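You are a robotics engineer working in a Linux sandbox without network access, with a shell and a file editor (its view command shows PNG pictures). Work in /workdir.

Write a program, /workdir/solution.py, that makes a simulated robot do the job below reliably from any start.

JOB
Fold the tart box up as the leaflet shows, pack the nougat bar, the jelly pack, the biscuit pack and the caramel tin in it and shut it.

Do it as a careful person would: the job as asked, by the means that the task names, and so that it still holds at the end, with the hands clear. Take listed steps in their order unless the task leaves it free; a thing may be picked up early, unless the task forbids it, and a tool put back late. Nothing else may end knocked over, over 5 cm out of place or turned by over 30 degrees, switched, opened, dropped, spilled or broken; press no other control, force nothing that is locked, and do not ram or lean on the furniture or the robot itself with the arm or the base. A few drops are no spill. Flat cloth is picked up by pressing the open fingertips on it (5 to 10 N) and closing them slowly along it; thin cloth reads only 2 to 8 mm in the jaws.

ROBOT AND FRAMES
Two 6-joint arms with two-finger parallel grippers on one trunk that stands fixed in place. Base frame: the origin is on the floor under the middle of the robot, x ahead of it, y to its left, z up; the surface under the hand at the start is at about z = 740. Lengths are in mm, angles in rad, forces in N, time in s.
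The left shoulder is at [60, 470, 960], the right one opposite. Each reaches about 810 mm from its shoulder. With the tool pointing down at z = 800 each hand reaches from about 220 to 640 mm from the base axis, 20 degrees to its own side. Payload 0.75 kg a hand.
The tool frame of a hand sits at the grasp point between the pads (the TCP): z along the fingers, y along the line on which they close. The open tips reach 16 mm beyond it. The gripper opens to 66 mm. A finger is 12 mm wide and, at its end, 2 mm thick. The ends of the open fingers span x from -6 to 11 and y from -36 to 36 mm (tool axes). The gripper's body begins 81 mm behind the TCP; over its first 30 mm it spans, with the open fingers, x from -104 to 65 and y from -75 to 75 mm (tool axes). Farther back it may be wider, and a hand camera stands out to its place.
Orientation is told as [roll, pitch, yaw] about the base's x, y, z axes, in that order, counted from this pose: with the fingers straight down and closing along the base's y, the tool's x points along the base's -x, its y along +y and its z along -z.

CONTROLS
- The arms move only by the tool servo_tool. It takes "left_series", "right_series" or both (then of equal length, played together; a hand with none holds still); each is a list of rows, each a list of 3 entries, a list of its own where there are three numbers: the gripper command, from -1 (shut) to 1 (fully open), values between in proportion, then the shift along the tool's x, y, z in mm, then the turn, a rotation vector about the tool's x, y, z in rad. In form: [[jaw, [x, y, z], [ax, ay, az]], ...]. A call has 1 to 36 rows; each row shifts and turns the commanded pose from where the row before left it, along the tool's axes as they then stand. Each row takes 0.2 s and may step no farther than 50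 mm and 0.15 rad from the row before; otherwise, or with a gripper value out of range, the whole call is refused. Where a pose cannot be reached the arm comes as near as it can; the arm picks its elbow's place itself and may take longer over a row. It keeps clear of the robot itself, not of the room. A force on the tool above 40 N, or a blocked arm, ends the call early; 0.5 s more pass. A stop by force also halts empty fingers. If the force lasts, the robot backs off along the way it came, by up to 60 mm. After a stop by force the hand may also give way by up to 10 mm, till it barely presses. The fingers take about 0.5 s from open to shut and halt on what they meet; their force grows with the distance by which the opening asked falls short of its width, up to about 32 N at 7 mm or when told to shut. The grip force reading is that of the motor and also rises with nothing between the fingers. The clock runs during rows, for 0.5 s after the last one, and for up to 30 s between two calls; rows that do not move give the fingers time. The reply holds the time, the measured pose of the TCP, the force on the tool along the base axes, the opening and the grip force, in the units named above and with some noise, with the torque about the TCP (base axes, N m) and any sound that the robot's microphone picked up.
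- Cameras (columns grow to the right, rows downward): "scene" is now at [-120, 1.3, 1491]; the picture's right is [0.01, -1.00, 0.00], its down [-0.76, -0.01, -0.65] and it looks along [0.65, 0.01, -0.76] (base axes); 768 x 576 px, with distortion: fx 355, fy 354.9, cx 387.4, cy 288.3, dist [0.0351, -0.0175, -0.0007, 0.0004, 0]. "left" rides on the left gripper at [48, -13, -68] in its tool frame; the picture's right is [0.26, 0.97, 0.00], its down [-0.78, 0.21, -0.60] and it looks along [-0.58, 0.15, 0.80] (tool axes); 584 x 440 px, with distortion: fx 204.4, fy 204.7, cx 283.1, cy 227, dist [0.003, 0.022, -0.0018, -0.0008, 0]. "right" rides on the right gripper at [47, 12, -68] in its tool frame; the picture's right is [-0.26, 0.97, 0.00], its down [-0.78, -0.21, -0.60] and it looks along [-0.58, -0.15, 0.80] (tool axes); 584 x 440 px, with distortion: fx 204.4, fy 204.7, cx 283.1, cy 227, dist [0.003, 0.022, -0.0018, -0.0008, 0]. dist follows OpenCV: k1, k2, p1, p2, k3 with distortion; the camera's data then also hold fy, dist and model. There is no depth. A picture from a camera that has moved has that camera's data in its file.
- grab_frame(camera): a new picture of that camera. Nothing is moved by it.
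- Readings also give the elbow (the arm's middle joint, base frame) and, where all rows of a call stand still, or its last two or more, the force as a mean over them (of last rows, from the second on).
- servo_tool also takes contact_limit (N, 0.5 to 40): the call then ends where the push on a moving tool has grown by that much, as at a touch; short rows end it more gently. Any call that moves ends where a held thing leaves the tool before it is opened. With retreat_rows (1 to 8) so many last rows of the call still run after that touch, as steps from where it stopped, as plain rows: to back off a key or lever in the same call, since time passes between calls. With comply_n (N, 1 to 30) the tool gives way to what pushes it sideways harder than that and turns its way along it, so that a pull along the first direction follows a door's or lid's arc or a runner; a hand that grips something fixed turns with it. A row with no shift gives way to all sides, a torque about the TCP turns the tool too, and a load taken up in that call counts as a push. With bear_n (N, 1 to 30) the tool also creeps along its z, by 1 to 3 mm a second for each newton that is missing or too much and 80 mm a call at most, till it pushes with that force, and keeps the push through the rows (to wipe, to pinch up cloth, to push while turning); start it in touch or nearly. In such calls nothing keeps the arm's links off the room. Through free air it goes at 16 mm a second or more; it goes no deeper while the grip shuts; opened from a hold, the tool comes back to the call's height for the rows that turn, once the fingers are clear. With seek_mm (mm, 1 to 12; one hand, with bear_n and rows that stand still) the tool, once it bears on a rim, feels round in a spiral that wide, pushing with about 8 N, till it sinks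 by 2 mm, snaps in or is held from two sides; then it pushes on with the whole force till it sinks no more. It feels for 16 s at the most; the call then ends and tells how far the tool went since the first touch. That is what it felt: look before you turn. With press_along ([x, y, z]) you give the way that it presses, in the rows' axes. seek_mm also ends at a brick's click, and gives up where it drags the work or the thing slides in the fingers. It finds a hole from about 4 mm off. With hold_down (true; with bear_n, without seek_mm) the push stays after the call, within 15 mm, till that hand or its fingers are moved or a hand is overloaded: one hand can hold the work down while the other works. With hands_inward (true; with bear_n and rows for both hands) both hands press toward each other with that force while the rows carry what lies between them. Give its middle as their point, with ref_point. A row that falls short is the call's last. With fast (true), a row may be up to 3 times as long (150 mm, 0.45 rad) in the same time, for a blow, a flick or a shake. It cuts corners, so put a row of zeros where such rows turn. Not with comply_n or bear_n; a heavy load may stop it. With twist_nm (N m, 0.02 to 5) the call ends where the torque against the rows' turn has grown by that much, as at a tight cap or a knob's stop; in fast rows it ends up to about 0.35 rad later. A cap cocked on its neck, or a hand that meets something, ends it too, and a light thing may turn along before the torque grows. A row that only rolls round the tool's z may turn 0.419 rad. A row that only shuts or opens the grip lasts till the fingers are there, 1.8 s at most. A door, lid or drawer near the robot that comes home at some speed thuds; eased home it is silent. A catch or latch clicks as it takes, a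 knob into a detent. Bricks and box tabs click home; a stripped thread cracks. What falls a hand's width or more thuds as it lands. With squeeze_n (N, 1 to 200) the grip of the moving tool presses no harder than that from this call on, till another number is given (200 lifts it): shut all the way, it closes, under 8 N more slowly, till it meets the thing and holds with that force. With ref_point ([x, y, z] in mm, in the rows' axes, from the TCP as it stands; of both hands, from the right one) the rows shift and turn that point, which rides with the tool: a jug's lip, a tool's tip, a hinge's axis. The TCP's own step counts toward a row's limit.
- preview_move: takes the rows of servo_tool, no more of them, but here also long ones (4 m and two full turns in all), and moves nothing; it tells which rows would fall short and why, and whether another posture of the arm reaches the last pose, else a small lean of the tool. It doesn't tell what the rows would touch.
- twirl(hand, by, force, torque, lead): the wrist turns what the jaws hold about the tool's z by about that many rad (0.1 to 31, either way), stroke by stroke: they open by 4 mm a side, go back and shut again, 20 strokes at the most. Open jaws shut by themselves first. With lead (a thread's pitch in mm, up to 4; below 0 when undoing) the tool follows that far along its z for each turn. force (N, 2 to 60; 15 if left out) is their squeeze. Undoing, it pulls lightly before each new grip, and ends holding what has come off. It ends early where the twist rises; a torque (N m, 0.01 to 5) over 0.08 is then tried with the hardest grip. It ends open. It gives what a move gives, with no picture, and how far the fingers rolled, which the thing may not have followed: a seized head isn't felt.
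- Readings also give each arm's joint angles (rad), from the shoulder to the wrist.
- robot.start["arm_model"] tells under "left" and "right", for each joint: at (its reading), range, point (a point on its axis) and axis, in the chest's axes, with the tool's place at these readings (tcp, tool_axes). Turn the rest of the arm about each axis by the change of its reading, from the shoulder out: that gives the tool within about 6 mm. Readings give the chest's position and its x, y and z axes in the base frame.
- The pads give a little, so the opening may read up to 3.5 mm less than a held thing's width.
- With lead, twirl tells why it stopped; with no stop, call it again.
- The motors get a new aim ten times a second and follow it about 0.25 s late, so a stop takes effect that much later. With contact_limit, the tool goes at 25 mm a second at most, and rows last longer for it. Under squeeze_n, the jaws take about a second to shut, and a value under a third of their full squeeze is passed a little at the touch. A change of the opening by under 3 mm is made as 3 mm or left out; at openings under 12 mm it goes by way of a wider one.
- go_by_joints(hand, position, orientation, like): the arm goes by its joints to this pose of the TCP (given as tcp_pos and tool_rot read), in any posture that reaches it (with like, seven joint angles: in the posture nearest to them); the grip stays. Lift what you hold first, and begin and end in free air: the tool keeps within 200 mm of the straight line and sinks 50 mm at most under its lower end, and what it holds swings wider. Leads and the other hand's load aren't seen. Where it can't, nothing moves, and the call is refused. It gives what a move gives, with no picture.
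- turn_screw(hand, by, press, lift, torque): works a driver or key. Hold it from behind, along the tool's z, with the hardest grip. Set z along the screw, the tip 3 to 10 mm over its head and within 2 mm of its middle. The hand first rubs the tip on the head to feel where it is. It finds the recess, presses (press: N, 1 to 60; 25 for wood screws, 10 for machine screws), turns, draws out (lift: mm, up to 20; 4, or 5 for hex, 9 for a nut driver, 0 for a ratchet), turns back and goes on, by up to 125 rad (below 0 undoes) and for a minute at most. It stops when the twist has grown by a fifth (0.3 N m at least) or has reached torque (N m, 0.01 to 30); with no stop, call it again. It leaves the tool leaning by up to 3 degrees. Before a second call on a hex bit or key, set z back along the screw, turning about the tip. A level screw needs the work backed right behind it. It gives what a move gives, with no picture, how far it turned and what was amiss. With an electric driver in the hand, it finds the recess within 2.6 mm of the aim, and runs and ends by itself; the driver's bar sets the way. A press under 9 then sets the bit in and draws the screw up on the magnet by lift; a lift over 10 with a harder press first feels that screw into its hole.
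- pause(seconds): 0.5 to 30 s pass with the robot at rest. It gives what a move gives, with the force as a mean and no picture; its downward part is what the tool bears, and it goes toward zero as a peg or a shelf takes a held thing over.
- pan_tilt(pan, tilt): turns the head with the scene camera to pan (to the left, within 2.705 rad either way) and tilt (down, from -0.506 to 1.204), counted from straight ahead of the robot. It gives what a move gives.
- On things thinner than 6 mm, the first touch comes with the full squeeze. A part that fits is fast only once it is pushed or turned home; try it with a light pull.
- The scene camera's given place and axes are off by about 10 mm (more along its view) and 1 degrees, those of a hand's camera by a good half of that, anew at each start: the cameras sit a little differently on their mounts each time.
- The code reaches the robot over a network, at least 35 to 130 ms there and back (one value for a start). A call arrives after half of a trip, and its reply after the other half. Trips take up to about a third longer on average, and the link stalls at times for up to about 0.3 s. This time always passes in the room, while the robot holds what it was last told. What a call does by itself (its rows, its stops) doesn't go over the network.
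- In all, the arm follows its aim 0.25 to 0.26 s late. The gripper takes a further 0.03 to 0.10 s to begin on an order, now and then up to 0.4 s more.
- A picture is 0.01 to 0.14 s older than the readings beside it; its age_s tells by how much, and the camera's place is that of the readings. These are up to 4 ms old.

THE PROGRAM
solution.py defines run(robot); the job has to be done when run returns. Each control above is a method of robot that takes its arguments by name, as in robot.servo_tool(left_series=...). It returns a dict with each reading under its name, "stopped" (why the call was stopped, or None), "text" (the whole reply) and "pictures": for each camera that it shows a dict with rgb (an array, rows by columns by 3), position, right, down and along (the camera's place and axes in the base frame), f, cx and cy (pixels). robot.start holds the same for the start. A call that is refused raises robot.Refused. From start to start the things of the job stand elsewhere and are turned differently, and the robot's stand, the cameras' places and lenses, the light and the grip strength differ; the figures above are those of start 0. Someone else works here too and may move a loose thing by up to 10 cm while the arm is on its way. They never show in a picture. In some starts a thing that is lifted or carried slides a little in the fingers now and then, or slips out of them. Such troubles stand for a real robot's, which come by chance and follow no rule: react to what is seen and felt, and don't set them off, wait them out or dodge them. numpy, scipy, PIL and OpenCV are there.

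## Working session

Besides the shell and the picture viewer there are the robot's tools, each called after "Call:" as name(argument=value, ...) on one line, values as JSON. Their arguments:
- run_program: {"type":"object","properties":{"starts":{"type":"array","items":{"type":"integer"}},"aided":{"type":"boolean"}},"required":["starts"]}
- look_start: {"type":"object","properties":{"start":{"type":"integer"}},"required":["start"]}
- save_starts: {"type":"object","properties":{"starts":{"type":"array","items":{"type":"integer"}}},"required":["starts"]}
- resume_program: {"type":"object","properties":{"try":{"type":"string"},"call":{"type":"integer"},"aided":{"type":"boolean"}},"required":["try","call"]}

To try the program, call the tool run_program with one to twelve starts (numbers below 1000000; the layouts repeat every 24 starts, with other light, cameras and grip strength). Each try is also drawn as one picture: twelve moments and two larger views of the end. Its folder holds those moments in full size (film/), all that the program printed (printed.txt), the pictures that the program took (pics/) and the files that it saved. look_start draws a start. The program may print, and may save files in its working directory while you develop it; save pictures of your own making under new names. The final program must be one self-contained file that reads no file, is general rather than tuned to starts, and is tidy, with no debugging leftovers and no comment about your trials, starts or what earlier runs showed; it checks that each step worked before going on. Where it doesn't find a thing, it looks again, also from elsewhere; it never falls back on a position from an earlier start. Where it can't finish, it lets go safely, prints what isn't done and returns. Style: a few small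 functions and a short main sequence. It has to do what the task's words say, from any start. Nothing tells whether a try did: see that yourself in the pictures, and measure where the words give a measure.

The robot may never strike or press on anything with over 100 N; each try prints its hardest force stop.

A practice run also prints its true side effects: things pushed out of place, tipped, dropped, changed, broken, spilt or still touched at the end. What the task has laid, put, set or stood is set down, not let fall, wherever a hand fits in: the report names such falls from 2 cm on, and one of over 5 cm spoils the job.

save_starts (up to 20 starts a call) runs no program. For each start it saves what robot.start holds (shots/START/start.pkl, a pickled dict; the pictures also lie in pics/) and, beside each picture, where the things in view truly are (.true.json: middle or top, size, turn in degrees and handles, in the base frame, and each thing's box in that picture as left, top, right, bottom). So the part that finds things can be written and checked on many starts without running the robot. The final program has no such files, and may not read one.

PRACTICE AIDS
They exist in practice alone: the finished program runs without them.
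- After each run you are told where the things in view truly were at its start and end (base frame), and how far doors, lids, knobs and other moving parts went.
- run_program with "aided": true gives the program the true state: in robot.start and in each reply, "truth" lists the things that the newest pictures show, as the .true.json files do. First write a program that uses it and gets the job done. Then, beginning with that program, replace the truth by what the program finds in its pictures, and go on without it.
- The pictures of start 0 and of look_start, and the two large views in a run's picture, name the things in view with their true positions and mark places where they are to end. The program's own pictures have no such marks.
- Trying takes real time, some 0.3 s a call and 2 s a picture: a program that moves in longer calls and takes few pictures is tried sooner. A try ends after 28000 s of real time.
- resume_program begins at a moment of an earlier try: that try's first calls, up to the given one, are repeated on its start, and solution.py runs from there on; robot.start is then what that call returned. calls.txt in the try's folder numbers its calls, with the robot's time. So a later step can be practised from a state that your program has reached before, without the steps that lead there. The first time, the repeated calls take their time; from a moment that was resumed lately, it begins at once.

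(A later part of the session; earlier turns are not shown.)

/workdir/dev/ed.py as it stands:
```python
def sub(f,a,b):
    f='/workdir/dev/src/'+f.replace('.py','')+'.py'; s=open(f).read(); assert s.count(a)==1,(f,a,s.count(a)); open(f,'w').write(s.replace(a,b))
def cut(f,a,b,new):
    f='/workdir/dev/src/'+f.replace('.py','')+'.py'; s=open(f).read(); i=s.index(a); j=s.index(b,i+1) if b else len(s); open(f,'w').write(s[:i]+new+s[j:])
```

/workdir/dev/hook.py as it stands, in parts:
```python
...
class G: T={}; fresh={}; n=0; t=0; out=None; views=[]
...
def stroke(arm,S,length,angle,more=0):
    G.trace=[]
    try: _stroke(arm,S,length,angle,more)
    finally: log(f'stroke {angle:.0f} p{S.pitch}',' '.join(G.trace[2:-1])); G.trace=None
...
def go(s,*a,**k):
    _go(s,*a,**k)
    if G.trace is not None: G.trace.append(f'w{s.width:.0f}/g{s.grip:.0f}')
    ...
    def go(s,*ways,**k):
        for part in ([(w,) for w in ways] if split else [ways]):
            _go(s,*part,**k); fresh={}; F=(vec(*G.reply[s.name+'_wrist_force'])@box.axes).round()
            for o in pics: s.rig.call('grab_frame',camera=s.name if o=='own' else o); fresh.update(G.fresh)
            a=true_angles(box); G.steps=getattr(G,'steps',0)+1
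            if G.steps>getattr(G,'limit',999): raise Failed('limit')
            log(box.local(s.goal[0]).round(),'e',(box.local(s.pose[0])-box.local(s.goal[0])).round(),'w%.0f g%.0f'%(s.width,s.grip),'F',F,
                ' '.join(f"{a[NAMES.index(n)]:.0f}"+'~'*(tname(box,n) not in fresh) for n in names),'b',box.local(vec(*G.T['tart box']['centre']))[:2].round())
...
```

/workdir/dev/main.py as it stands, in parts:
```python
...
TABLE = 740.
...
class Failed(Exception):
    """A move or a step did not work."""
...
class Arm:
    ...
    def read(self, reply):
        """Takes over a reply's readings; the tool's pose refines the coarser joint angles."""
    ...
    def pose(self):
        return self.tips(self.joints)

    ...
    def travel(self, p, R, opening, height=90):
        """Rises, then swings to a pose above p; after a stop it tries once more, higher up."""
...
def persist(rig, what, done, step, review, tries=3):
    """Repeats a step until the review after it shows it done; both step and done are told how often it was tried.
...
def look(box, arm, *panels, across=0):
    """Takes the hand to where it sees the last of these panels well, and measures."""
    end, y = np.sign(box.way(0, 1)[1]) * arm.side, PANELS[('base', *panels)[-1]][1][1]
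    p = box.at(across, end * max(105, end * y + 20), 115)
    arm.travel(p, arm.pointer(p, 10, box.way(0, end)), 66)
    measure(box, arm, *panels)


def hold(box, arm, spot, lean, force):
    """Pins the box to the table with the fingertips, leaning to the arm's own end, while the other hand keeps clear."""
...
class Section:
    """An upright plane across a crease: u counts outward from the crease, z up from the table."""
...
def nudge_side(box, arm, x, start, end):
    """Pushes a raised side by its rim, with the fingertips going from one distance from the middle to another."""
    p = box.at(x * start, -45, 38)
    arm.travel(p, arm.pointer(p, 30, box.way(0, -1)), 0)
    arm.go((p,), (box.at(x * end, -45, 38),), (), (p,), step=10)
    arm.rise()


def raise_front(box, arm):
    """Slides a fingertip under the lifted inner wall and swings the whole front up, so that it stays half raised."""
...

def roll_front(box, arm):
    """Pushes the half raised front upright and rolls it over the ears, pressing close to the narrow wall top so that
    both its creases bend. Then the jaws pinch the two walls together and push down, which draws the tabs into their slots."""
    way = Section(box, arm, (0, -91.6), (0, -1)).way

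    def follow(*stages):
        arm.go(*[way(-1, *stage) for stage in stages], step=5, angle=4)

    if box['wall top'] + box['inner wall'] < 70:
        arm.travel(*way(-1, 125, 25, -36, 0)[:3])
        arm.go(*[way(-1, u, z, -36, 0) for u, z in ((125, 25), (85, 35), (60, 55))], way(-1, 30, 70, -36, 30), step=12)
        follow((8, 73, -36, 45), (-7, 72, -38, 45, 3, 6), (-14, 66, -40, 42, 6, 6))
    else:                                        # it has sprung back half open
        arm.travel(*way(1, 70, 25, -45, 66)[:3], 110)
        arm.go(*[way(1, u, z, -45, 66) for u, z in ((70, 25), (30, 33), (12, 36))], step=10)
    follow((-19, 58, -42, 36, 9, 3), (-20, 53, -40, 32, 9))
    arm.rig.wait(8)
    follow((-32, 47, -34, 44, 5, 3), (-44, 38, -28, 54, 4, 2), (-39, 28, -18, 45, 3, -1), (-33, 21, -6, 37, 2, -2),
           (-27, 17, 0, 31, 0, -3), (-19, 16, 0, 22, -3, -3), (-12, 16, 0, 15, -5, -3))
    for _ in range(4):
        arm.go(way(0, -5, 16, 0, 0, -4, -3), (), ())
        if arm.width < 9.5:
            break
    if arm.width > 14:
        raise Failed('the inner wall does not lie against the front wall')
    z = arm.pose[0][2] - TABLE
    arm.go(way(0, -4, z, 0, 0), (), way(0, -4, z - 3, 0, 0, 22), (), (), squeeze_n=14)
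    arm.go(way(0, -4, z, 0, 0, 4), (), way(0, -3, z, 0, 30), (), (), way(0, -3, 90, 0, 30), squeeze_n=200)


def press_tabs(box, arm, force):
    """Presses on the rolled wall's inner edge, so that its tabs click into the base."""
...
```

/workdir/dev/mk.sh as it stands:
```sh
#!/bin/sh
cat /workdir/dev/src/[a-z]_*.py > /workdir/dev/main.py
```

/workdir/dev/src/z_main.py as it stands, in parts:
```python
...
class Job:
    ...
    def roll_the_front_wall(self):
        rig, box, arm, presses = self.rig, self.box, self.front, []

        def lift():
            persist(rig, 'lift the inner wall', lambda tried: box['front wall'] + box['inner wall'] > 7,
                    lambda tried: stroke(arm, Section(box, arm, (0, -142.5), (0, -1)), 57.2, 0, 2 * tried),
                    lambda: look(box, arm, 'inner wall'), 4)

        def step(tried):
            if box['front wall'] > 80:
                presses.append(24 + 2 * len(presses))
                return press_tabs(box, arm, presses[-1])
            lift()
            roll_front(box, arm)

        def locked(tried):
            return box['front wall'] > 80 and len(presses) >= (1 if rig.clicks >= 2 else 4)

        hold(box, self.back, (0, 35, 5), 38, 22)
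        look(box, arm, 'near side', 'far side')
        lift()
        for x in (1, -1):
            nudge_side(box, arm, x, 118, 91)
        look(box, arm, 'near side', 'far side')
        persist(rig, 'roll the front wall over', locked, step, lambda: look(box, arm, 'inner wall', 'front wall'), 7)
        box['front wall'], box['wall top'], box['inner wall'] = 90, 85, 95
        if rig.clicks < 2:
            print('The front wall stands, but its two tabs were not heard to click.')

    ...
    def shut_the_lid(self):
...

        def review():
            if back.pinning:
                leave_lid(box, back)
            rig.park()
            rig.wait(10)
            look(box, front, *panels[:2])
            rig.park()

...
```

```bash
cd /workdir; cat dev/hook.py dev/lg.sh dev/tr.sh dev/sv.py dev/t11.py dev/mont.py
```

```text
"""Development only: truth, logging and resume points around main.py."""
import sys,pickle,glob,os,time,traceback; sys.path.insert(0,'/workdir/dev')
import main
from main import *
np.set_printoptions(precision=1,suppress=True,linewidth=220)
MID={'':(0,0),'back wall':(0,117.3),'front wall':(0,-117.3),'inner wall':(0,-174.6),'lid':(0,229.2),'lid flap':(0,336.7),'wall top':(0,-146.2),'left back ear':(-112,116.7),'right back ear':(112,116.7),'left front ear':(-112.1,-117.5),'right front ear':(112.1,-117.5),'left lid wing':(-101.9,232.7),'right lid wing':(101.9,232.7),'left side':(-112.2,0),'right side':(112.2,0)}
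class G: T={}; fresh={}; n=0; t=0; out=None; views=[]
def log(*a):
    if G.out is None: G.out=open('log.txt','w',buffering=1)
    print(f'[{G.n} {G.t:.0f}s]',*a,file=G.out)
def true_pose(T=None,fresh=None):
    T=T or G.T; fresh=fresh or G.fresh; b=T['tart box']; a=[];w=[]
    for k,m in MID.items():
        t=fresh.get(('tart box '+k).strip())
        if t and (not k or t['centre'][2]<743 and all(abs(T.get('tart box '+j,{}).get('now',0))<3 for j in MID if j and (j==k or (j[-4:]=='side' and k.endswith('ear') and j[0]==k[0])))): a.append(m); w.append(t['centre'][:2])
    a=np.array(a,float);w=np.array(w)
    if len(a)<3: return vec(*b['centre'][:2],b['yaw']+90)
    a0=a-a.mean(0); b0=w-w.mean(0); yaw=np.degrees(np.arctan2((a0[:,0]*b0[:,1]-a0[:,1]*b0[:,0]).sum(),(a0*b0).sum()))
    return vec(*(w.mean(0)-np.array([[cos(yaw),-sin(yaw)],[sin(yaw),cos(yaw)]])@a.mean(0)),yaw+90)
def tname(box,name):
    near,far=('left','right') if box.way(0,1)[1]>0 else ('right','left')
    return 'tart box '+name.replace('near',near).replace('far',far).replace('wing','lid wing').replace('flap','lid flap')
def true_angles(box,T=None): return np.array([(T or G.T).get(tname(box,n),{}).get('now',0.) for n in NAMES])
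def off(box): d=box.pose-true_pose(); d[2]=(d[2]+180)%360-180; return d
def state(box):
    b=G.T.get('tart box'); sh=lambda k:''.join(w[0] for w in k.split()).replace('fw','fw' if 'wall' in k else 'fW') if ' ' in k else k
    if not b: return ''
    return f"box {b['centre'][0]:.0f},{b['centre'][1]:.0f},{b['centre'][2]:.0f} {b['yaw']:.0f} t{b['tilt']} "+' '.join(f"{sh(n)}{'=' if tname(box,n) in G.fresh else '~'}{a:.0f}" for n,a in zip(NAMES,true_angles(box)) if abs(a)>.9)
_call=Rig.call
def call(s,control,**a):
    G.n+=1; r=_call(s,control,**a); G.t=r.get('time_s',G.t); G.reply=r
    if 'truth' in r: G.fresh={t['name']:t for t in r['truth']}; G.T.update(G.fresh)
    ex=[l[:170] for l in r.get('text','').split('\n') if not l.startswith(('time_s','left_','right_','chest','head pan','stops so far')) and 'joints allow' not in l and l and 'left_tcp_pos' in r and 'picture' not in l]
    if ex: log('  !!',ex)
    return r
Rig.call=call
def save(tag,rig,*things):
    robot,rig.robot=rig.robot,None
    pickle.dump((rig,things,G.T,G.n),open(tag+'.pkl','wb')); rig.robot=robot; log('SAVED',tag)
def load(robot,tag,*runs):
    """Finds the saved state that belongs to this resumed start."""
    for run in runs:
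        for f in glob.glob(f'/workdir/runs/{run}*/{tag}.pkl'):
            rig,things,T,n=pickle.load(open(f,'rb'))
            if all(np.linalg.norm(a.reading[0]-robot.start[a.name+'_tcp_pos'])<1.5 for a in rig.arms):
                rig.robot=robot; G.T,G.n=T,n; G.fresh=dict(T); return (rig,*things)
    rig.robot=robot; G.T,G.n=T,n; G.fresh=dict(T); log('state differs')
    for a in rig.arms: a.read(robot.start); a.restart(True)
    return (rig,*things)
def pack_view(v):
    return dict(jpg=cv2.imencode('.png',np.clip(v.rgb+.5,0,255).astype(np.uint8))[1],name=v.owner.name,position=v.position,axes=v.axes,focal=v.focal,centre=v.centre,dist=None,gains=v.owner.gains.copy())
def to_mine(p):
    """A true pose in the program's own frame."""
    t0,m0=G.T['_gauge']; d=m0[2]-t0[2]; return vec(*(m0[:2]+np.array([[cos(d),-sin(d)],[sin(d),cos(d)]])@(p[:2]-t0[:2])),p[2]+d)
def wrap(name,before=None,after=None):
    f=getattr(main,name)
    def g(*a,**k):
        if before: before(*a,**k)
        r=f(*a,**k)
        if after: after(r,*a,**k)
        return r
    setattr(main,name,g)
def _cal(ok,rig,box,*a):
    if 'tart box' in G.T:
        t=true_pose(); t[2]=box.pose[2]-off(box)[2]; G.T['_gauge']=t,box.pose.copy()
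    log('fit',ok,len(G.misses),'%.2f'%np.median(abs(G.misses)),'off',off(box) if 'tart box' in G.T else '',*[np.r_[np.degrees(a.errors[:6]),a.errors[6:9]].round() for a in rig.arms])
wrap('calibrate',after=_cal)
wrap('adjust',after=lambda r,*a:setattr(G,'misses',r))
wrap('match_shape',after=lambda r,*a:setattr(G,'score',r[0]))
wrap('track_blank',after=lambda r,rig,box:log('blank',box.pose))
wrap('slide',before=lambda arm,t,spot:log('slide',t.name,t.pose,spot[:2]))
wrap('check_grip',before=lambda arm,t:log('grip',t.name,arm.width,arm.grip))
_find=Thing.find
def find(s,view,*a):
    ok=_find(s,view,*a); t=G.T.get(s.name)
    if view.owner.name!='scene' or not ok: log('find',s.name,view.owner.name,'%.2f'%G.score,s.pose if ok else None,'true',(to_mine(vec(*t['centre'][:2],t['yaw'])),t['centre'][2],t.get('tilt')) if t else '')
    return ok
Thing.find=find
_view=Rig.view
def view(s,o):
    v=_view(s,o); v.fresh=dict(G.fresh); return v
Rig.view=view
def find_rig(views): return G.job.rig
def truth_survey(box,views,panels=()):
    rig=G.job.rig; fresh={}
    for v in views: fresh.update(v.fresh)
    G.fresh=fresh; before=box.pose.copy(),box.angles.copy()
    p=to_mine(true_pose()); p[2]=box.pose[2]+(p[2]-box.pose[2]+180)%360-180
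    if G.T['tart box']['tilt']<4: box.pose[:]=p
    box.angles[:]=true_angles(box)
    record(box,views,panels,before,p,box.angles.copy()); log(state(box))
def record(box,views,panels,before,pose,angles):
    rig=G.job.rig; robot,rig.robot=rig.robot,None; st=pickle.dumps((rig,G.job,G.T)); rig.robot=robot
    pickle.dump(dict(state=st,views=[pack_view(v) for v in views],panels=panels,before=before,pose=pose,angles=angles,tilt=G.T.get('tart box',{}).get('tilt'),fresh=[tname(box,n) in G.fresh for n in NAMES]),open(f'look{G.n:03d}.pkl','wb'))
_stroke=main.stroke
def stroke(arm,S,length,angle,more=0):
    G.trace=[]
    try: _stroke(arm,S,length,angle,more)
    finally: log(f'stroke {angle:.0f} p{S.pitch}',' '.join(G.trace[2:-1])); G.trace=None
main.stroke=stroke; G.trace=None
_go=Arm.go
def go(s,*a,**k):
    _go(s,*a,**k)
    if G.trace is not None: G.trace.append(f'w{s.width:.0f}/g{s.grip:.0f}')
Arm.go=go
def _print(*a): log('PRINT',*a)
main.print=_print
def steps(job,first=0,last=99):
    G.job=job
    try:
        for k,step in list(enumerate(main.STEPS))[first:last+1]:
            log('==',step.__name__); step(job); save(f'after{k}',job.rig,job)
    except Exception as e:
        log('FAILED',repr(e),[f'{f.name}:{f.lineno}' for f in traceback.extract_tb(e.__traceback__)][1:]); print('FAILED',k,repr(e))
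def _gs(s): return {k:v for k,v in s.__dict__.items() if k!='tint'}
def _ss(s,d): s.__dict__.update(d); s.tint={t.name:t.tint for t in things_to_pack()}[s.name]
Thing.__getstate__=_gs; Thing.__setstate__=_ss
def traced(fn,box,names,pics=('scene',),split=True):
    """Runs fn with each waypoint as a call of its own, and logs the angles and the tracking error."""
    def go(s,*ways,**k):
        for part in ([(w,) for w in ways] if split else [ways]):
            _go(s,*part,**k); fresh={}; F=(vec(*G.reply[s.name+'_wrist_force'])@box.axes).round()
            for o in pics: s.rig.call('grab_frame',camera=s.name if o=='own' else o); fresh.update(G.fresh)
            a=true_angles(box); G.steps=getattr(G,'steps',0)+1
            if G.steps>getattr(G,'limit',999): raise Failed('limit')
            log(box.local(s.goal[0]).round(),'e',(box.local(s.pose[0])-box.local(s.goal[0])).round(),'w%.0f g%.0f'%(s.width,s.grip),'F',F,
                ' '.join(f"{a[NAMES.index(n)]:.0f}"+'~'*(tname(box,n) not in fresh) for n in names),'b',box.local(vec(*G.T['tart box']['centre']))[:2].round())
    old=Arm.go; Arm.go=go
    try: fn()
    finally: Arm.go=old
def load_look(robot,run,n):
    """Resumes at a look: the state saved with it."""
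    d=pickle.load(open(glob.glob(f'/workdir/runs/{run}*/look{n:03d}.pkl')[0],'rb'))
    rig,job,T=pickle.loads(d['state']); rig.robot=robot; G.T,G.n,G.job=T,n,job; G.fresh=dict(T)
    assert all(np.linalg.norm(a.reading[0]-robot.start[a.name+'_tcp_pos'])<12 for a in rig.arms),'wrong moment'
    return rig,job
wrap('hold',after=lambda r,box,arm,*a:log('pin',arm.load[2],np.round(arm.force),np.round(arm.pose[0]-arm.goal[0])))
_fc=Arm.find_command
def fc(s):
    _fc(s); s.after=3
Arm.find_command=fc
_tr=Arm.travel
def trv(s,*a):
    _tr(s,*a)
    if getattr(s,'after',0): s.after-=1; log('  e',s.name,np.round(s.pose[0]-s.goal[0]))
Arm.travel=trv
def trace(name,names,**k):
    f=getattr(main,name); setattr(main,name,lambda box,arm: traced(lambda:f(box,arm),box,names,**{'split':False,**k}))

def stroke_traced(box,arm,panel,fn=None,pics=True):
    S,L=crease_of(box,arm,panel); old=Arm.go
    def go(s,*ways,**k):
        _go(s,*ways,**k); p,R=s.pose; y=R[:,1]*np.sign(R[:,1]@S.out); f=lambda q:'%.1f,%.1f'%((q-S.origin)@S.out,q[2]-TABLE)
        F=vec(*s.force); t=''
        if pics: s.rig.call('grab_frame',camera=s.name); t='%.1f'%true_angles(box)[NAMES.index(panel)]
        log('in',f(p-y*s.width/2),'out',f(p+y*s.width/2),'along %.1f'%((p-S.origin)@S.housing),'tilt %.1f'%np.degrees(np.arcsin(y[2])),'g%.0f'%s.grip,'F',np.round([F@S.out,F@S.housing,F[2]]),t)
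    Arm.go=go
    try: (fn or _stroke)(arm,S,L,box[panel])
    finally: Arm.go=old

_po=main.press_over
def po(box,arm,panel,angle):
    g=Arm.go; tr=[]
    def go(s,*a,**k):
        g(s,*a,**k); tr.append('%.0f/%s'%(np.linalg.norm(s.load[:3]),','.join('%.0f'%v for v in box.local(s.pose[0])[::2])))
    Arm.go=go
    try: _po(box,arm,panel,angle)
    finally: Arm.go=g; log('press',panel,angle,len(tr),' '.join(tr[-4:-2]))
main.press_over=po
Arm.carrying=False

_survey=main.survey
SHORT={n:''.join(w[0] for w in n.replace('wing','Wing').split()) for n in NAMES}
def logged_survey(box,views,panels=()):
    before=box.pose.copy(),box.angles.copy(); _survey(box,views,panels)
    if '_gauge' not in G.T:
        record(box,views,panels,before,box.pose.copy(),box.angles.copy())
        return log('see',box.pose.round(),' '.join(f"{SHORT[n]}{box[n]:.0f}" for n in panels))
    fresh={}
    for v in views: fresh.update(v.fresh)
    G.fresh=fresh; p=to_mine(true_pose()); p[2]=box.pose[2]+(p[2]-box.pose[2]+180)%360-180; A=true_angles(box)
    record(box,views,panels,before,p,A); e=box.pose-p
    log('see',*box.pose.round().astype(int),'E %.0f %.0f %.1f'%tuple(e) if abs(e[:2]).max()>1.9 or abs(e[2])>.9 else '','tilt%d'%G.T['tart box']['tilt'] if G.T['tart box']['tilt'] else '',
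        ' '.join(f"{SHORT[n]}{box[n]:.0f}"+(f"({'' if tname(box,n) in fresh else '~'}{a:.0f})" if abs(a-box[n])>2.5 else '') for n,a in zip(NAMES,A) if n in panels or abs(a-box[n])>9 and tname(box,n) in fresh and n not in('tabs',)))
main.survey=logged_survey
_wait=Rig.wait
def wait(s,t):
    _wait(s,t)
    if t==8 and getattr(G,'tucking',0): log('tuck z',G.job.box.local(G.job.front.pose[0]).round(),G.job.box.local(G.job.front.goal[0]).round())
Rig.wait=wait
wrap('tuck_flap',before=lambda *a:setattr(G,'tucking',1))
#!/bin/sh
# lg.sh RUN [from-pattern]: short log
for d in /workdir/runs/$1*; do echo "# $d" | sed 's/.*runs.//'; awk -v p="${2:-.}" '$0~p{f=1} f' $d/log.txt | grep -v "SAVED\|held thing left" | sed 's/ [0-9]*s\]/]/; s/  */ /g; s/np.float64//g; s/array//g; s/ (the readings.*//; s/,74[12] / /; s/ t0 / /' | python3 -c "
import sys,re
last={}
for l in sys.stdin:
    l=l.rstrip()
    if '] box ' in l:
        w=l.split(); keep=[]
        for t in w:
            m=re.match(r'([A-Za-z]+)[=~](-?\d+)',t)
            if not m: keep.append(t)
            elif abs(last.get(m[1],0)-int(m[2]))>1: keep.append(t); last[m[1]]=int(m[2])
        l=' '.join(keep)
    print(l[:${3:-150}])
"; done
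#!/bin/sh
sh /workdir/dev/lg.sh $1 . 300 | grep -v " e left\| e right" | sed 's/\. */ /g; s/\[ */[/g; s/ *\]/]/g; s/^\[[0-9]*\] //; s/\[-*0 /[/; s/ e \[-*[0-9]* / e[/; s/ F \[-*[0-9]* / F[/; s/ b \[/ b[/'
"""Offline bench for survey."""
import sys,glob,pickle,os; sys.path.insert(0,'/workdir/dev')
import hook
from hook import *
main.survey=hook._survey
class Own:
    def __init__(s,name,gains): s.name,s.gains,s.errors=name,gains,np.zeros(6)
    def camera(s,v): return v.given
def load(f):
    d=pickle.load(open(f,'rb')); vs=[]
    for p in d['views']:
        v=View.__new__(View); v.rgb=cv2.imdecode(p['jpg'],1).astype(np.float32); v.owner=Own(p['name'],p['gains']); v.given=p['position'],p['axes']
        v.position,v.axes=v.given; v.focal,v.centre,v.dist=p['focal'],p['centre'],p['dist']; v.rgb=v.undistorted(v.rgb,v.dist) if v.dist is not None else v.rgb; vs.append(v)
    d['vs']=vs; d['f']=f.split('/runs/')[1].replace('_start','s').replace('/look','_')[:-4]; return d
def mk(pose,angles): b=Box(pose); b.angles[:]=angles; return b
def draw(v,box,scale=1,crop=None,col=(255,0,0),img=None):
    im=np.clip(v.rgb*v.owner.gains,0,255).astype(np.uint8) if img is None else img
    if scale!=1 and img is None: im=cv2.resize(im,None,fx=scale,fy=scale,interpolation=cv2.INTER_CUBIC)
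    if box is not None:
        p,_=box.points(slice(None)); vis=box.depths(v.position,p-v.position).min(0)>.985
        for x,y in (v.project(p[vis])+.5)*scale-.5:
            if 0<=x<im.shape[1]-1 and 0<=y<im.shape[0]-1: im[int(y+.5),int(x+.5)]=col
    return im
def cropped(v,box,size=(400,300),overlay=True,other=None):
    p,_=box.points(slice(None)); px=v.project(p); lo=np.maximum(px.min(0)-12,0); hi=np.minimum(px.max(0)+12,v.rgb.shape[1::-1])
    s=min(size[0]/(hi-lo)[0],size[1]/(hi-lo)[1]); im=draw(v,box if overlay else None,s)
    if other is not None: im=draw(v,other,s,col=(0,0,255),img=im)
    im=im[int(lo[1]*s):,int(lo[0]*s):][:size[1],:size[0]]; out=np.zeros((size[1],size[0],3),np.uint8); out[:im.shape[0],:im.shape[1]]=im; return out
def sheet(ims,cols,labels=None):
    for im,l in zip(ims,labels or []): cv2.putText(im,l,(3,12),0,.42,(255,255,0),1)
    ims=ims+[ims[0]*0]*(-len(ims)%cols)
    if os.path.exists('/workdir/view/a.png'): os.remove('/workdir/view/a.png')
    cv2.imwrite('/workdir/view/a.png',np.vstack([np.hstack(ims[i:i+cols]) for i in range(0,len(ims),cols)])[...,::-1])
def files(pat): return sorted(glob.glob(f'/workdir/runs/{pat}'))

SH=lambda k:''.join(w[0] for w in k.split())+('W' if 'wing' in k else '')
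def one(f,remap=None):
    d=load(f); b=mk(*d['before']); P_=list(d['panels'])
    if 'wall top' in P_: P_=['front wall','inner wall']
    if len(P_)==3: P_=['back wall','lid']
    for n in NAMES:
        if n not in P_ and 'ear' in n: b[n]=d['angles'][NAMES.index(n)]
    if G.__dict__.get('kick'):
        r=np.random.default_rng(int(f[-7:-4])); a=r.uniform(0,360); b.pose+=vec(cos(a)*G.kick,sin(a)*G.kick,r.uniform(-1,1)*G.kick/6)
    if P_==['back wall','lid'] and d['angles'][NAMES.index('lid')]>40: d['vs']=d['vs'][:1]
    t=time.process_time(); main.survey(b,d['vs'],P_); t=time.process_time()-t
    e=b.pose-d['pose']; A=[(SH(n),d['angles'][NAMES.index(n)],b[n],d['fresh'][NAMES.index(n)]) for n in P_]
    return d['f'],e,A,t,b,d['tilt']
def bench(fs,tol=3,ptol=1.8):
    from multiprocessing import Pool
    with Pool(2) as p: R=p.map(one,fs)
    for f,e,A,t,b,tilt in R:
        if abs(e[:2]).max()>ptol or abs(e[2])>.8 or any(abs(a-g)>tol for _,a,g,_ in A): print(f,e,' '.join(f"{n}{'=' if fr else '~'}{a:.0f}>{g:.0f}" for n,a,g,fr in A),'tilt' if tilt else '')
    E=np.array([r[1] for r in R]); print(len(R),'pose rms',np.sqrt((E**2).mean(0)).round(2),'angle med %.1f'%np.median([0]+[abs(a-g) for r in R for _,a,g,_ in r[2]]),'t %.1f'%np.mean([r[3] for r in R]))
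    return R
from sv import *
ims=[]
for f,P_ in (('105_start5/look143.pkl',['near side']),('105_start5/look197.pkl',family('near side'))):
    d=load(files(f)[0]); T=mk(d['pose'],d['angles']); b=mk(*d['before']); main.survey(b,d['vs'],P_); print(b.pose-T.pose,[b[n] for n in P_])
    for v in d['vs']:
        e=Evidence(v); ims+=[cropped(v,T,other=b),cropped(v.copy_with(np.dstack([e.card*120+128]*3)),T,overlay=False)]
sheet(ims,4)
import cv2,numpy as np,sys,glob,os
# mont.py run cols scale [filter] [from] [to]
run,cols,sc=sys.argv[1],int(sys.argv[2]),float(sys.argv[3])
flt=sys.argv[4] if len(sys.argv)>4 else ''
lo=int(sys.argv[5]) if len(sys.argv)>5 else 1; hi=int(sys.argv[6]) if len(sys.argv)>6 else 99999
d=sorted(glob.glob(f'runs/{run}*'))[-1]
fs=sorted([f for f in glob.glob(d+'/pics/*.png') if any(k in os.path.basename(f) for k in flt.split(',')) and lo<=int(os.path.basename(f).split('_')[0])<=hi],key=lambda f:int(os.path.basename(f).split('_')[0]))
ims=[]
for f in fs:
    im=cv2.imread(f)
    if 'scene' in f:
        x0,y0,w=[int(v) for v in os.environ.get('CROP','192,144,384').split(',')]
        im=cv2.resize(im[y0:y0+w*3//4,x0:x0+w],(584,440),interpolation=cv2.INTER_CUBIC)
    else: im=cv2.rotate(im,cv2.ROTATE_180)
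    im=cv2.resize(im,None,fx=sc,fy=sc,interpolation=cv2.INTER_AREA if sc<1 else cv2.INTER_CUBIC)
    cv2.putText(im,os.path.basename(f)[:-4],(5,18),0,0.6,(0,0,255),2); ims.append(im)
while len(ims)%cols: ims.append(ims[0]*0)
cv2.imwrite('view/a.png',np.vstack([np.hstack(ims[i:i+cols]) for i in range(0,len(ims),cols)]))
print(len(fs))
```

```bash
cd /workdir; sh dev/tr.sh 125 | cut -c1-120; sh dev/tr.sh 126 | cut -c1-120 | head -12; ls runs/126_start10/pics | head -20
```

```text
125_start11
see 417 82 273 fw28 iw22(19)
[-217 25] e[2 1] w0 g24 F[-1 3] 29 1 19 b[-5 -3]
[-177 35] e[2 2] w0 g25 F[-0 -5] 29 1 19 b[-5 -3]
[-152 55] e[-1 2] w0 g25 F[-1 -5] 42 2 20 b[-5 -3]
[-134 61] e[-2 2] w30 g0 F[-3 -4] 61 4 23 b[-5 -3]
[-118 60] e[-2 1] w45 g0 F[-6 3] 78 5 24 b[-5 -3]
[-102 58] e[1 1] w44 g0 F[-7 4] 90 8 27 b[-5 -3]
[-94 53] e[1 1] w41 g0 F[-8 9] 91 20 39 b[-5 -3]
[-86 46] e[-0 1] w37 g2 F[-4 10] 90 45 40 b[-5 -3]
[-84 43] e[-1 0] w32 g3 F[-2 9] 88 63 40 b[-5 -3]
[-78 35] e[2 1] w44 g1 F[-5 6] 89 72 33 b[-5 -3]
[-71 25] e[2 2] w54 g1 F[-5 6] 89 74 38 b[-5 -3]
[-74 21] e[-1 1] w44 g1 F[-4 4] 90 90 40 b[-5 -3]
[-77 19] e[-3 2] w38 g1 F[-4 4] 88 96 45 b[-5 -3]
[-80 17] e[-1 4] w31 g2 F[-3 4] 88 97 52 b[-5 -3]
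[-84 16] e[1 4] w22 g4 F[6 8] 89 97 62 b[-5 -3]
[-87 16] e[4 3] w20 g28 F[9 9] 89 91 71 b[-5 -3]
[-87 16] e[2 4] w19 g27 F[3 5] 89 90 73 b[-5 -4]
[-87 16] e[2 4] w19 g27 F[3 5] 89 90 73 b[-5 -4]
[-87 16] e[2 4] w19 g26 F[3 5] 89 89 74 b[-5 -4]
[-87 16] e[2 4] w19 g26 F[2 6] 89 89 74 b[-5 -4]
[-87 16] e[2 3] w19 g26 F[3 6] 89 88 75 b[-5 -4]
[-87 16] e[1 3] w19 g25 F[1 6] 89 88 75 b[-5 -4]
[-87 16] e[1 3] w18 g25 F[2 5] 89 88 76 b[-5 -4]
[-87 16] e[1 3] w18 g25 F[3 6] 89 87 76 b[-5 -4]
[-87 16] e[1 4] w18 g26 F[3 6] 89 87 77 b[-5 -4]
[-87 16] e[1 4] w18 g24 F[2 6] 89 87 77 b[-5 -4]
[-87 16] e[1 4] w18 g24 F[3 6] 89 86 78 b[-5 -4]
[-87 16] e[1 4] w18 g24 F[3 6] 89 86 78 b[-5 -4]
the inner wall does not lie against the front wall
126_start10
see 425 81 269 E 6 3 0 3 fw16(0) iw4(8)
[-217 25] e[12 -1] w0 g26 F[-1 4] 0 0 8 b[-12 -1]
[-177 35] e[15 1] w0 g26 F[0 -5] 0 0 8 b[-12 -1]
[-152 55] e[13 -1] w0 g26 F[-0 -6] 0 0 8 b[-12 -1]
[-134 61] e[13 -2] w30 g0 F[-1 -3] 0 0 8 b[-12 -1]
[-118 60] e[11 -0] w45 g0 F[-3 3] 0 0 8 b[-12 -1]
[-102 58] e[18 -1] w45 g0 F[-3 3] 0 0 8 b[-12 -1]
[-94 53] e[15 -6] w42 g0 F[-3 4] 0 0 8 b[-12 -1]
[-86 46] e[10 -11] w36 g0 F[-4 3] 0 0 8 b[-12 -1]
[-84 43] e[3 -12] w32 g0 F[3 -5] 0 0 8 b[-12 -1]
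[-78 35] e[12 -5] w44 g0 F[-3 3] 0 0 8 b[-12 -1]
369_left.json
369_left.png
375_scene.json
375_scene.png
376_left.json
376_left.png
379_scene.json
379_scene.png
381_scene.json
381_scene.png
383_scene.json
383_scene.png
385_scene.json
385_scene.png
387_scene.json
387_scene.png
389_scene.json
389_scene.png
391_scene.json
391_scene.png
```

```bash
cd /workdir; sh dev/lg.sh 117 "== roll" 140 | grep -v "find\|grip\| e " | awk '/^#/{c=0} {c++; if(c<22)print}'
```

```text
117_start10
[291] == roll_the_front_wall
[296] see 416 85 269
[298] pin -22.0 [ 2. 4. 24.] [2. 1. 2.]
[301] see 416 85 269 ns78 fs78
[310] stroke 0 p0 w56/g9 w55/g10 w55/g12 w55/g11 w54/g6
[314] see 416 85 269 iw8
[323] see 416 85 269 ns86 fs90
[335] PRINT Trying again to roll the front wall over: the inner wall does not lie against the front wall
[341] see 417 84 269 fw52 wt44(58) iw62(46)
[348] !! ['heard: click, click']
[352] see 416 84 269 fw88 iw86(98)
[361] see 416 84 269 fw88 iw88(93)
[361] == fold_the_wings_and_the_flap_up
[366] see 416 83 269
[368] pin -22.0 [ 8. -7. 23.] [-1. -2. 1.]
[371] see 416 83 269
[380] stroke 0 p0 w58/g8 w58/g10 w58/g12 w56/g10 w53/g9
[384] see 414 84 270 nW27(24)
[390] stroke 27 p0 w49/g8 w32/g4
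[394] see 415 84 270 nW55
```

```bash
cd /workdir; for s in 11 12; do sh dev/lg.sh 117_start$s "== roll" 140 | grep -v "find\|grip\| e " | head -24; done; python3 dev/mont.py 126 3 0.7 left,scene 369 379
```

```text
117_start11
[301] == roll_the_front_wall
[306] see 419 81 273
[308] pin -22.0 [ 2. 5. 22.] [ 1. -0. -0.]
[311] see 419 83 273 ns77 fs80
[320] stroke 0 p0 w56/g8 w56/g10 w56/g12 w55/g11 w54/g6
[324] see 419 81 272 iw4(8)
[333] stroke 0 p0 w56/g8 w56/g10 w55/g12 w55/g10 w53/g8
[337] see 419 82 273 iw18
[346] see 418 81 273 ns86 fs92
[358] PRINT Trying again to roll the front wall over: the inner wall does not lie against the front wall
[364] see 417 85 273 fw44(49) wt33(4) iw52(74)
[376] see 417 85 273 fw49(52) wt48(31) iw64(77)
[387] see 416 86 273 fw51 wt46(32) iw63(77)
[398] see 416 86 273 fw51 wt46(33) iw63(77)
[409] see 416 87 274 fw51 wt46(33) iw63(77)
[420] see 415 87 274 fw51 wt46(34) iw63(77)
[431] see 416 87 274 fw51 wt46(33) iw63(77)
[431] FAILED Failed('could not roll the front wall over') ['roll_the_front_wall:1402', 'persist:851']
117_start12
[307] == roll_the_front_wall
[312] see 412 77 275
[314] pin -22.0 [ 1. 2. 24.] [1. 1. 2.]
[317] see 412 77 275 ns79 fs79
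[326] stroke 0 p0 w54/g10 w54/g12 w54/g12 w54/g11 w53/g8
[330] see 412 76 275 iw7
[335] !! ['stopped in row 3 (left hand): the force on the tool passed its limit at 40 N
[335] stroke 0 p0
[335] PRINT Trying again to lift the inner wall: stopped in row 3 (left hand): the force on the tool passed its limit at 40 N
[343] see 412 75 275 iw11
[352] see 415 72 274 ns92 fs92
[366] see 416 64 274 fw3(0) iw2(9)
[375] stroke 0 p0 w55/g10 w55/g12 w55/g11 w53/g10 w50/g7
[379] see 418 59 274 iw4(12)
[384] stroke 0 p0 w44/g0
[388] see 419 55 274 iw-1(10)
[391] !! ['stopped in row 2 (left hand): the force on the tool passed its limit at 40 N
[391] stroke 0 p0
[391] PRINT Trying again to lift the inner wall: stopped in row 2 (left hand): the force on the tool passed its limit at 40 N
[399] see 419 55 274 iw1(10)
[407] !! ['left hand out of reach, approached as far as the arm can: row 2 (row 2: the arm would meet the other arm; short by 4.0 mm and 0.0
[407] stroke 0 p0 w54/g10 w51/g11 w51/g12
[407] PRINT Trying again to lift the inner wall: a pose was out of reach
4
```

View /workdir/view/a.png

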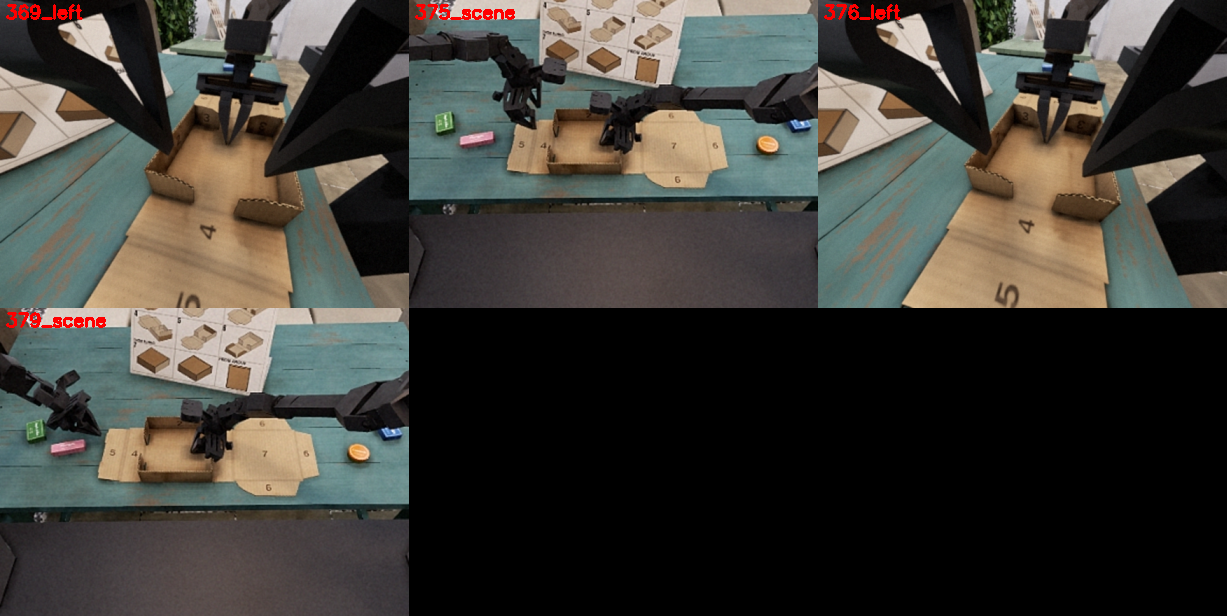

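```bash
cd /workdir; head -4 runs/126_start10/log.txt | cut -c1-150; head -3 runs/125_start11/log.txt | cut -c1-150; head -5 runs/126_start10/calls.txt | cut -c1-150; sed -n '320,332p' runs/126_start10/calls.txt | cut -c1-100; ls runs | tail -12
```

```text
[352 672s] see 425 81 269 E 6 3 0.3  fw16(0) iw4(8)
[355 680s] [  -0. -217.   25.] e [25. 12. -1.] w0 g26 F [-7. -1.  4.] 0 0 8 b [-12.  -1.]
[357 682s] [  -0. -177.   35.] e [22. 15.  1.] w0 g26 F [-0.  0. -5.] 0 0 8 b [-12.  -1.]
[359 683s] [  -0. -152.   55.] e [16. 13. -1.] w0 g26 F [-2. -0. -6.] 0 0 8 b [-12.  -1.]
[352 683s] see 417 82 273   fw28 iw22(19)
[355 690s] [  -0. -217.   25.] e [-6.  2.  1.] w0 g24 F [-3. -1.  3.] 29 1 19 b [-5. -3.]
[357 691s] [  -0. -177.   35.] e [2. 2. 2.] w0 g25 F [ 1. -0. -5.] 29 1 19 b [-5. -3.]
1 3.8 s servo_tool
2 7.7 s servo_tool
3 8.8 s pan_tilt
4 8.9 s grab_frame
5 9.4 s grab_frame
320 652.7 s servo_tool
321 654.5 s servo_tool
322 654.6 s grab_frame
323 654.7 s grab_frame
324 658.6 s servo_tool
325 661.0 s servo_tool
326 668.4 s servo_tool
327 672.2 s servo_tool
328 672.4 s grab_frame
329 672.5 s grab_frame
330 678.4 s servo_tool
331 680.2 s servo_tool
332 680.3 s grab_frame
117_start12
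117_start8
117_start9
118_start8
119_start8
120_start8
121_start8
122_start8
123_start11
124_start11
125_start11
126_start10
```

```bash
cd /workdir; sh dev/tr.sh 123 | cut -c1-100 | head -24; grep -n "def roll_front" -A22 dev/*.py | grep -v "^dev/main" | grep "way(\|follow" | cut -c1-220 | head
```

```text
123_start11
[-212 12] e[2 1] w0 g26 F[-1 4] 0 0 18 87 90 b[-6 -4]
[-212 2] e[2 1] w0 g26 F[-3 4] 0 0 18 87 90 b[-6 -4]
[-194 2] e[-3 -0] w0 g25 F[-8 5] -0 -0 17 87 90 b[-6 -4]
[-191 17] e[-3 -2] w0 g26 F[-0 -6] 3 3 23 87 90 b[-6 -4]
[-188 30] e[1 -1] w0 g26 F[-2 -6] 7 6 28 87 90 b[-6 -4]
[-183 43] e[-0 -1] w0 g26 F[-1 -6] 12 6 28 87 90 b[-6 -4]
[-177 55] e[-0 -1] w0 g26 F[-1 -7] 17 8 31 87 90 b[-6 -4]
[-167 64] e[-2 -2] w0 g25 F[-3 -6] 20 10 35 87 90 b[-6 -4]
[-155 72] e[-2 -1] w0 g26 F[-4 -5] 27 11 38 87 90 b[-6 -4]
[-144 77] e[-3 -0] w0 g26 F[-3 -4] 35 11 38 87 90 b[-6 -4]
[-132 81] e[-2 -0] w0 g26 F[-5 3] 44 11 38 87 90 b[-6 -4]
[-120 83] e[-2 1] w0 g26 F[-6 4] 54 11 36 87 90 b[-6 -4]
[-120 82] e[-0 2] w8 g0 F[-4 4] 59 9 34 87 90 b[-6 -4]
[-121 81] e[1 2] w15 g0 F[-4 3] 62 9 32 87 90 b[-6 -4]
[-122 80] e[0 -1] w22 g0 F[-3 3] 65 8 31 88 90 b[-6 -4]
[-123 79] e[-0 -0] w29 g0 F[0 3] 67 7 30 88 90 b[-6 -4]
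[-124 78] e[-1 -1] w36 g0 F[-0 4] 68 7 29 88 90 b[-6 -4]
[-125 77] e[-0 1] w43 g0 F[-4 3] 70 6 28 88 90 b[-6 -4]
[-126 76] e[-0 2] w51 g0 F[-4 2] 72 6 28 88 90 b[-6 -4]
[-127 75] e[-1 0] w58 g0 F[-0 4] 73 6 28 88 90 b[-6 -4]
[-109 77] e[-2 -2] w58 g0 F[-5 1] 83 6 28 89 90 b[-6 -4]
[-94 69] e[-0 1] w58 g0 F[-3 4] 90 9 32 90 90 b[-6 -4]
[-84 56] e[-2 1] w52 g1 F[-1 6] 90 15 44 90 90 b[-6 -4]
dev/e6.py:2:cut('g_moves',"def roll_front(","    for _ in range(4):\n        arm.go(way(0, -5, 13",'''def raise_front(box, arm):
dev/e6.py-5-        return Section(box, arm, (0, -91.6), (0, -1)).way(1, r * cos(a), 1.8 + r * sin(a), -45, 30)
dev/e6.py-18-    def follow(*stages):
dev/e6.py-19-        arm.go(*[way(-1, *stage) for stage in stages], step=5, angle=4)
dev/e6.py-22-        arm.travel(*way(-1, 125, 25, -36, 0)[:3])
dev/e6.py-23-        arm.go(*[way(-1, u, z, -36, 0) for u, z in ((125, 25), (85, 35), (60, 55))], way(-1, 30, 70, -36, 30), step=12)
dev/e6.py-24-        follow((8, 73, -36, 45), (-7, 72, -38, 45, 3, 6), (-14, 66, -40, 42, 6, 6))
dev/e6.py-26-        arm.travel(*way(1, 70, 25, -45, 66)[:3], 110)
dev/e6.py-27-        arm.go(*[way(1, u, z, -45, 66) for u, z in ((70, 25), (30, 33), (12, 36))], step=10)
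dev/e6.py-28-    follow((-19, 58, -42, 38, 9, 3), (-20, 51, -40, 34, 9), (-20, 44, -30, 30, 8, -2))
```

```bash
cd /workdir; sh dev/tr.sh 123 | cut -c1-100 | sed -n 25,36p; sh dev/tr.sh 124 | cut -c1-100 | head -18;  sh dev/lg.sh 105 "== roll" 140 | grep -v "find\|grip\| e " | grep "^105\|heard\|wt\|Trying again to roll" | head -24
```

```text
[-81 46] e[1 3] w48 g2 F[2 7] 90 19 58 90 90 b[-6 -4]
[-81 40] e[1 2] w41 g2 F[-3 7] 88 20 81 89 90 b[-6 -4]
[-83 36] e[0 3] w35 g1 F[-1 -0] 90 17 98 90 90 b[-6 -4]
[-82 32] e[-1 1] w32 g1 F[-4 4] 89 17 119 90 90 b[-6 -4]
[-79 26] e[-0 -0] w38 g0 F[-4 5] 87 14 123 89 90 b[-6 -4]
[-76 19] e[-2 -0] w42 g2 F[-6 4] 81 12 112 89 90 b[-6 -4]
[-81 14] e[2 1] w38 g30 F[12 10] 82 2 124 89 90 b[-6 -4]
[-85 15] e[5 -1] w38 g28 F[18 -11] 82 3 124 89 89 b[-8 -6]
[-87 16] e[4 -1] w38 g28 F[18 -12] 82 3 124 89 89 b[-10 -9]
[-87 13] e[4 2] w38 g27 F[7 6] 82 3 124 89 89 b[-10 -9]
[-87 13] e[4 2] w38 g28 F[7 8] 82 3 124 89 89 b[-10 -9]
[-87 13] e[4 2] w38 g28 F[8 7] 82 3 124 89 89 b[-10 -9]
124_start11
see 417 82 273 fw28 iw22(19)
[-217 25] e[2 0] w0 g24 F[-2 4] 29 1 19 b[-5 -3]
[-177 35] e[2 2] w0 g25 F[-0 -4] 29 1 19 b[-5 -3]
[-152 55] e[-1 2] w0 g25 F[-1 -5] 42 2 21 b[-5 -3]
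[-134 61] e[-1 2] w30 g0 F[-3 -4] 62 4 23 b[-5 -3]
[-118 60] e[-2 1] w45 g0 F[-6 3] 78 5 24 b[-5 -3]
[-102 58] e[1 0] w44 g0 F[-7 4] 90 8 27 b[-5 -3]
[-94 53] e[1 1] w41 g0 F[-7 8] 91 21 39 b[-5 -3]
[-87 45] e[0 1] w38 g1 F[-5 10] 90 46 40 b[-5 -3]
[-85 40] e[-2 -1] w34 g2 F[-2 8] 88 74 39 b[-5 -3]
[-85 37] e[-3 3] w31 g1 F[-2 4] 86 84 36 b[-5 -3]
[-82 32] e[-2 2] w28 g1 F[-3 8] 88 97 40 b[-5 -3]
[-80 26] e[-2 2] w31 g1 F[-4 6] 88 97 43 b[-5 -3]
[-81 21] e[-0 4] w27 g1 F[-4 6] 88 98 50 b[-5 -3]
[-84 18] e[1 5] w20 g5 F[-4 9] 89 97 62 b[-5 -3]
[-87 17] e[3 6] w20 g19 F[8 16] 89 96 64 b[-5 -3]
[-87 13] e[3 10] w19 g33 F[4 22] 89 93 68 b[-5 -3]
105_start2
[339] !! ['heard: click, click']
[344] box 414,82 178 fw=90 wt=80 iw=99 nfe=90 ffe=90
[356] box 413,83 179 wt=93 iw=86
105_start3
[355] box 423,-82 3 fw=90 wt=74 iw=105 nfe=90 ffe=90
[357] !! ['heard: click, click']
[361] box 423,-82 3 wt=89 iw=90
105_start5
[301] box 414,87 -178 fw=90 wt=72 iw=107 nfe=90
[303] !! ['heard: click, click']
[307] box 414,87 -178 wt=84 iw=95
105_start7
[340] box 396,83 -176 fw=51 wt=40 iw=63
[345] PRINT Trying again to roll the front wall over and click its tabs home: stopped in row 15 (left hand): the force on the tool passed it
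```

```bash
cd /workdir/dev; cat > e20.py <<'EOF'
from ed import *
cut('g_moves',"def roll_front(","    z = arm.pose[0][2] - TABLE\n",'''def roll_front(box, arm):
    """Pushes the half raised front upright and rolls the inner wall over the ears, while the outer finger backs it.
    Then the jaws pinch the two walls together and push down, which draws the tabs into their slots."""
    way = Section(box, arm, (0, -91.6), (0, -1)).way

    def follow(finger, *stages, step):
        arm.go(*[way(finger, *stage) for stage in stages], step=step, angle=4)

    if box['wall top'] + box['inner wall'] < 70:
        arm.travel(*way(-1, 125, 30, -36, 0)[:3])
        follow(-1, (125, 30, -36, 0), (78, 55, -36, 0), (48, 78, -36, 20), (12, 90, -36, 45), (-22, 90, -36, 55), step=12)
    else:                                        # it has sprung back half open
        arm.travel(*way(1, 70, 25, -45, 66)[:3], 110)
        follow(1, (70, 25, -45, 66), (30, 33, -45, 66), (12, 36, -45, 66), step=10)
    follow(-1, (-36, 78, -36, 52, 2, 2), (-39, 60, -36, 51, 4, 1), (-35, 46, -30, 43, 4), (-28, 35, -15, 31, 3, -3),
           (-20, 27, -4, 22, 0, -4), (-12, 22, 0, 14, -2, -4), step=5)
    for _ in range(3):
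        arm.go(way(0, -5, 19, 0, 0, -3, -3), (), ())
        if arm.width < 9.5:
            break
    if not 5 < arm.width < 14:
        raise Failed('the inner wall does not lie against the front wall')
''')
cut('z_main',"        def lift():","        def locked(",'''        def lift(tried):
            stroke(arm, Section(box, arm, (0, -142.5), (0, -1)), 57.2, 0, 2 * tried)
            raise_front(box, arm)

        def roll(tried):
            if box['front wall'] > 80:
                presses.append(24 + 2 * len(presses))
                return press_tabs(box, arm, presses[-1])
            roll_front(box, arm)

''')
cut('z_main',"        lift()\n        for x in (1, -1):","        box['front wall'], box['wall top']",'''        persist(rig, 'raise the front wall', lambda tried: box['front wall'] > 18, lift, review, 4)
        for x in (1, -1):
            nudge_side(box, arm, x, 118, 91)
        look(box, arm, 'near side', 'far side')
        persist(rig, 'roll the front wall over', locked, roll, review, 8)
''')
sub('z_main',"        hold(box, self.back, (0, 35, 5), 38, 22)\n","        def review():\n            look(box, arm, 'inner wall', 'front wall')\n\n        hold(box, self.back, (0, 35, 5), 38, 22)\n")
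EOF
python3 e20.py; python3 - <<'EOF'
import re
s=open('/workdir/dev/hook.py').read()
s=s.replace("<12 for a in rig.arms),'wrong moment'","<1.5 for a in rig.arms),'wrong moment'")
open('/workdir/dev/hook.py','w').write(s)
EOF
sh mk.sh; sed -n '/def roll_the_front_wall/,/def fold_the_wings/p' src/z_main.py; cd ..; for s in 8 9; do sh dev/lg.sh 117_start$s "== fold_the_sides" 120 | grep -v "find\|grip\| e \|stroke" | tail -12; done
```

```text
    def roll_the_front_wall(self):
        rig, box, arm, presses = self.rig, self.box, self.front, []

        def lift(tried):
            stroke(arm, Section(box, arm, (0, -142.5), (0, -1)), 57.2, 0, 2 * tried)
            raise_front(box, arm)

        def roll(tried):
            if box['front wall'] > 80:
                presses.append(24 + 2 * len(presses))
                return press_tabs(box, arm, presses[-1])
            roll_front(box, arm)

        def locked(tried):
            return box['front wall'] > 80 and len(presses) >= (1 if rig.clicks >= 2 else 4)

        def review():
            look(box, arm, 'inner wall', 'front wall')

        hold(box, self.back, (0, 35, 5), 38, 22)
        look(box, arm, 'near side', 'far side')
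        persist(rig, 'raise the front wall', lambda tried: box['front wall'] > 18, lift, review, 4)
        for x in (1, -1):
            nudge_side(box, arm, x, 118, 91)
        look(box, arm, 'near side', 'far side')
        persist(rig, 'roll the front wall over', locked, roll, review, 8)
        box['front wall'], box['wall top'], box['inner wall'] = 90, 85, 95
        if rig.clicks < 2:
            print('The front wall stands, but its two tabs were not heard to click.')

    def fold_the_wings_and_the_flap_up(self):
[283] press near side 150 1
[283] PRINT Trying again to crease the near side: the left hand cannot reach [236. 28. 772.]
[286] see 314 14 291 ns74 nfe26(15) nbe1
[287] !! ["left hand out of reach, approached as far as the arm can: row 5 (row 5: the arm would meet the robot's body; 
[291] press near side 154 1
[291] PRINT Trying again to crease the near side: the left hand cannot reach [234. 27. 775.]
[294] see 314 15 291 ns74 nfe22(15) nbe1
[295] !! ["left hand out of reach, approached as far as the arm can: row 5 (row 5: the arm would meet the robot's body; 
[299] press near side 158 1
[299] PRINT Trying again to crease the near side: the left hand cannot reach [235. 27. 774.]
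[302] see 314 14 291 ns76 nfe26(15) nbe-2
[302] FAILED Failed('could not crease the near side') ['fold_the_sides_up:1359', 'set_crease:984', 'persist:851']
[256] see 403 81 279 ns71 fs71
[265] press near side 150 7 11/-59,26 13/-58,25
[268] see 403 80 279 ns88 nfe-17 nbe-22
[278] press far side 150 8 16/59,25 17/58,23
[281] see 404 81 279 fs97 ffe-39(-42) fbe-44
[281] == fold_the_ears_in
[290] see 405 80 278 ns78 nfe-17 fs83 ffe-41
[298] see 404 80 278 fs82 ffe91
[306] see 404 80 278 ns80 nfe-48(85)
[314] see 404 80 278 ns80 nfe-47(86)
[322] see 404 80 278 ns80 nfe-50(87)
[322] FAILED Failed('could not fold the near front ear in') ['fold_the_ears_in:1374', 'fold:1368', 'persist:851']
```

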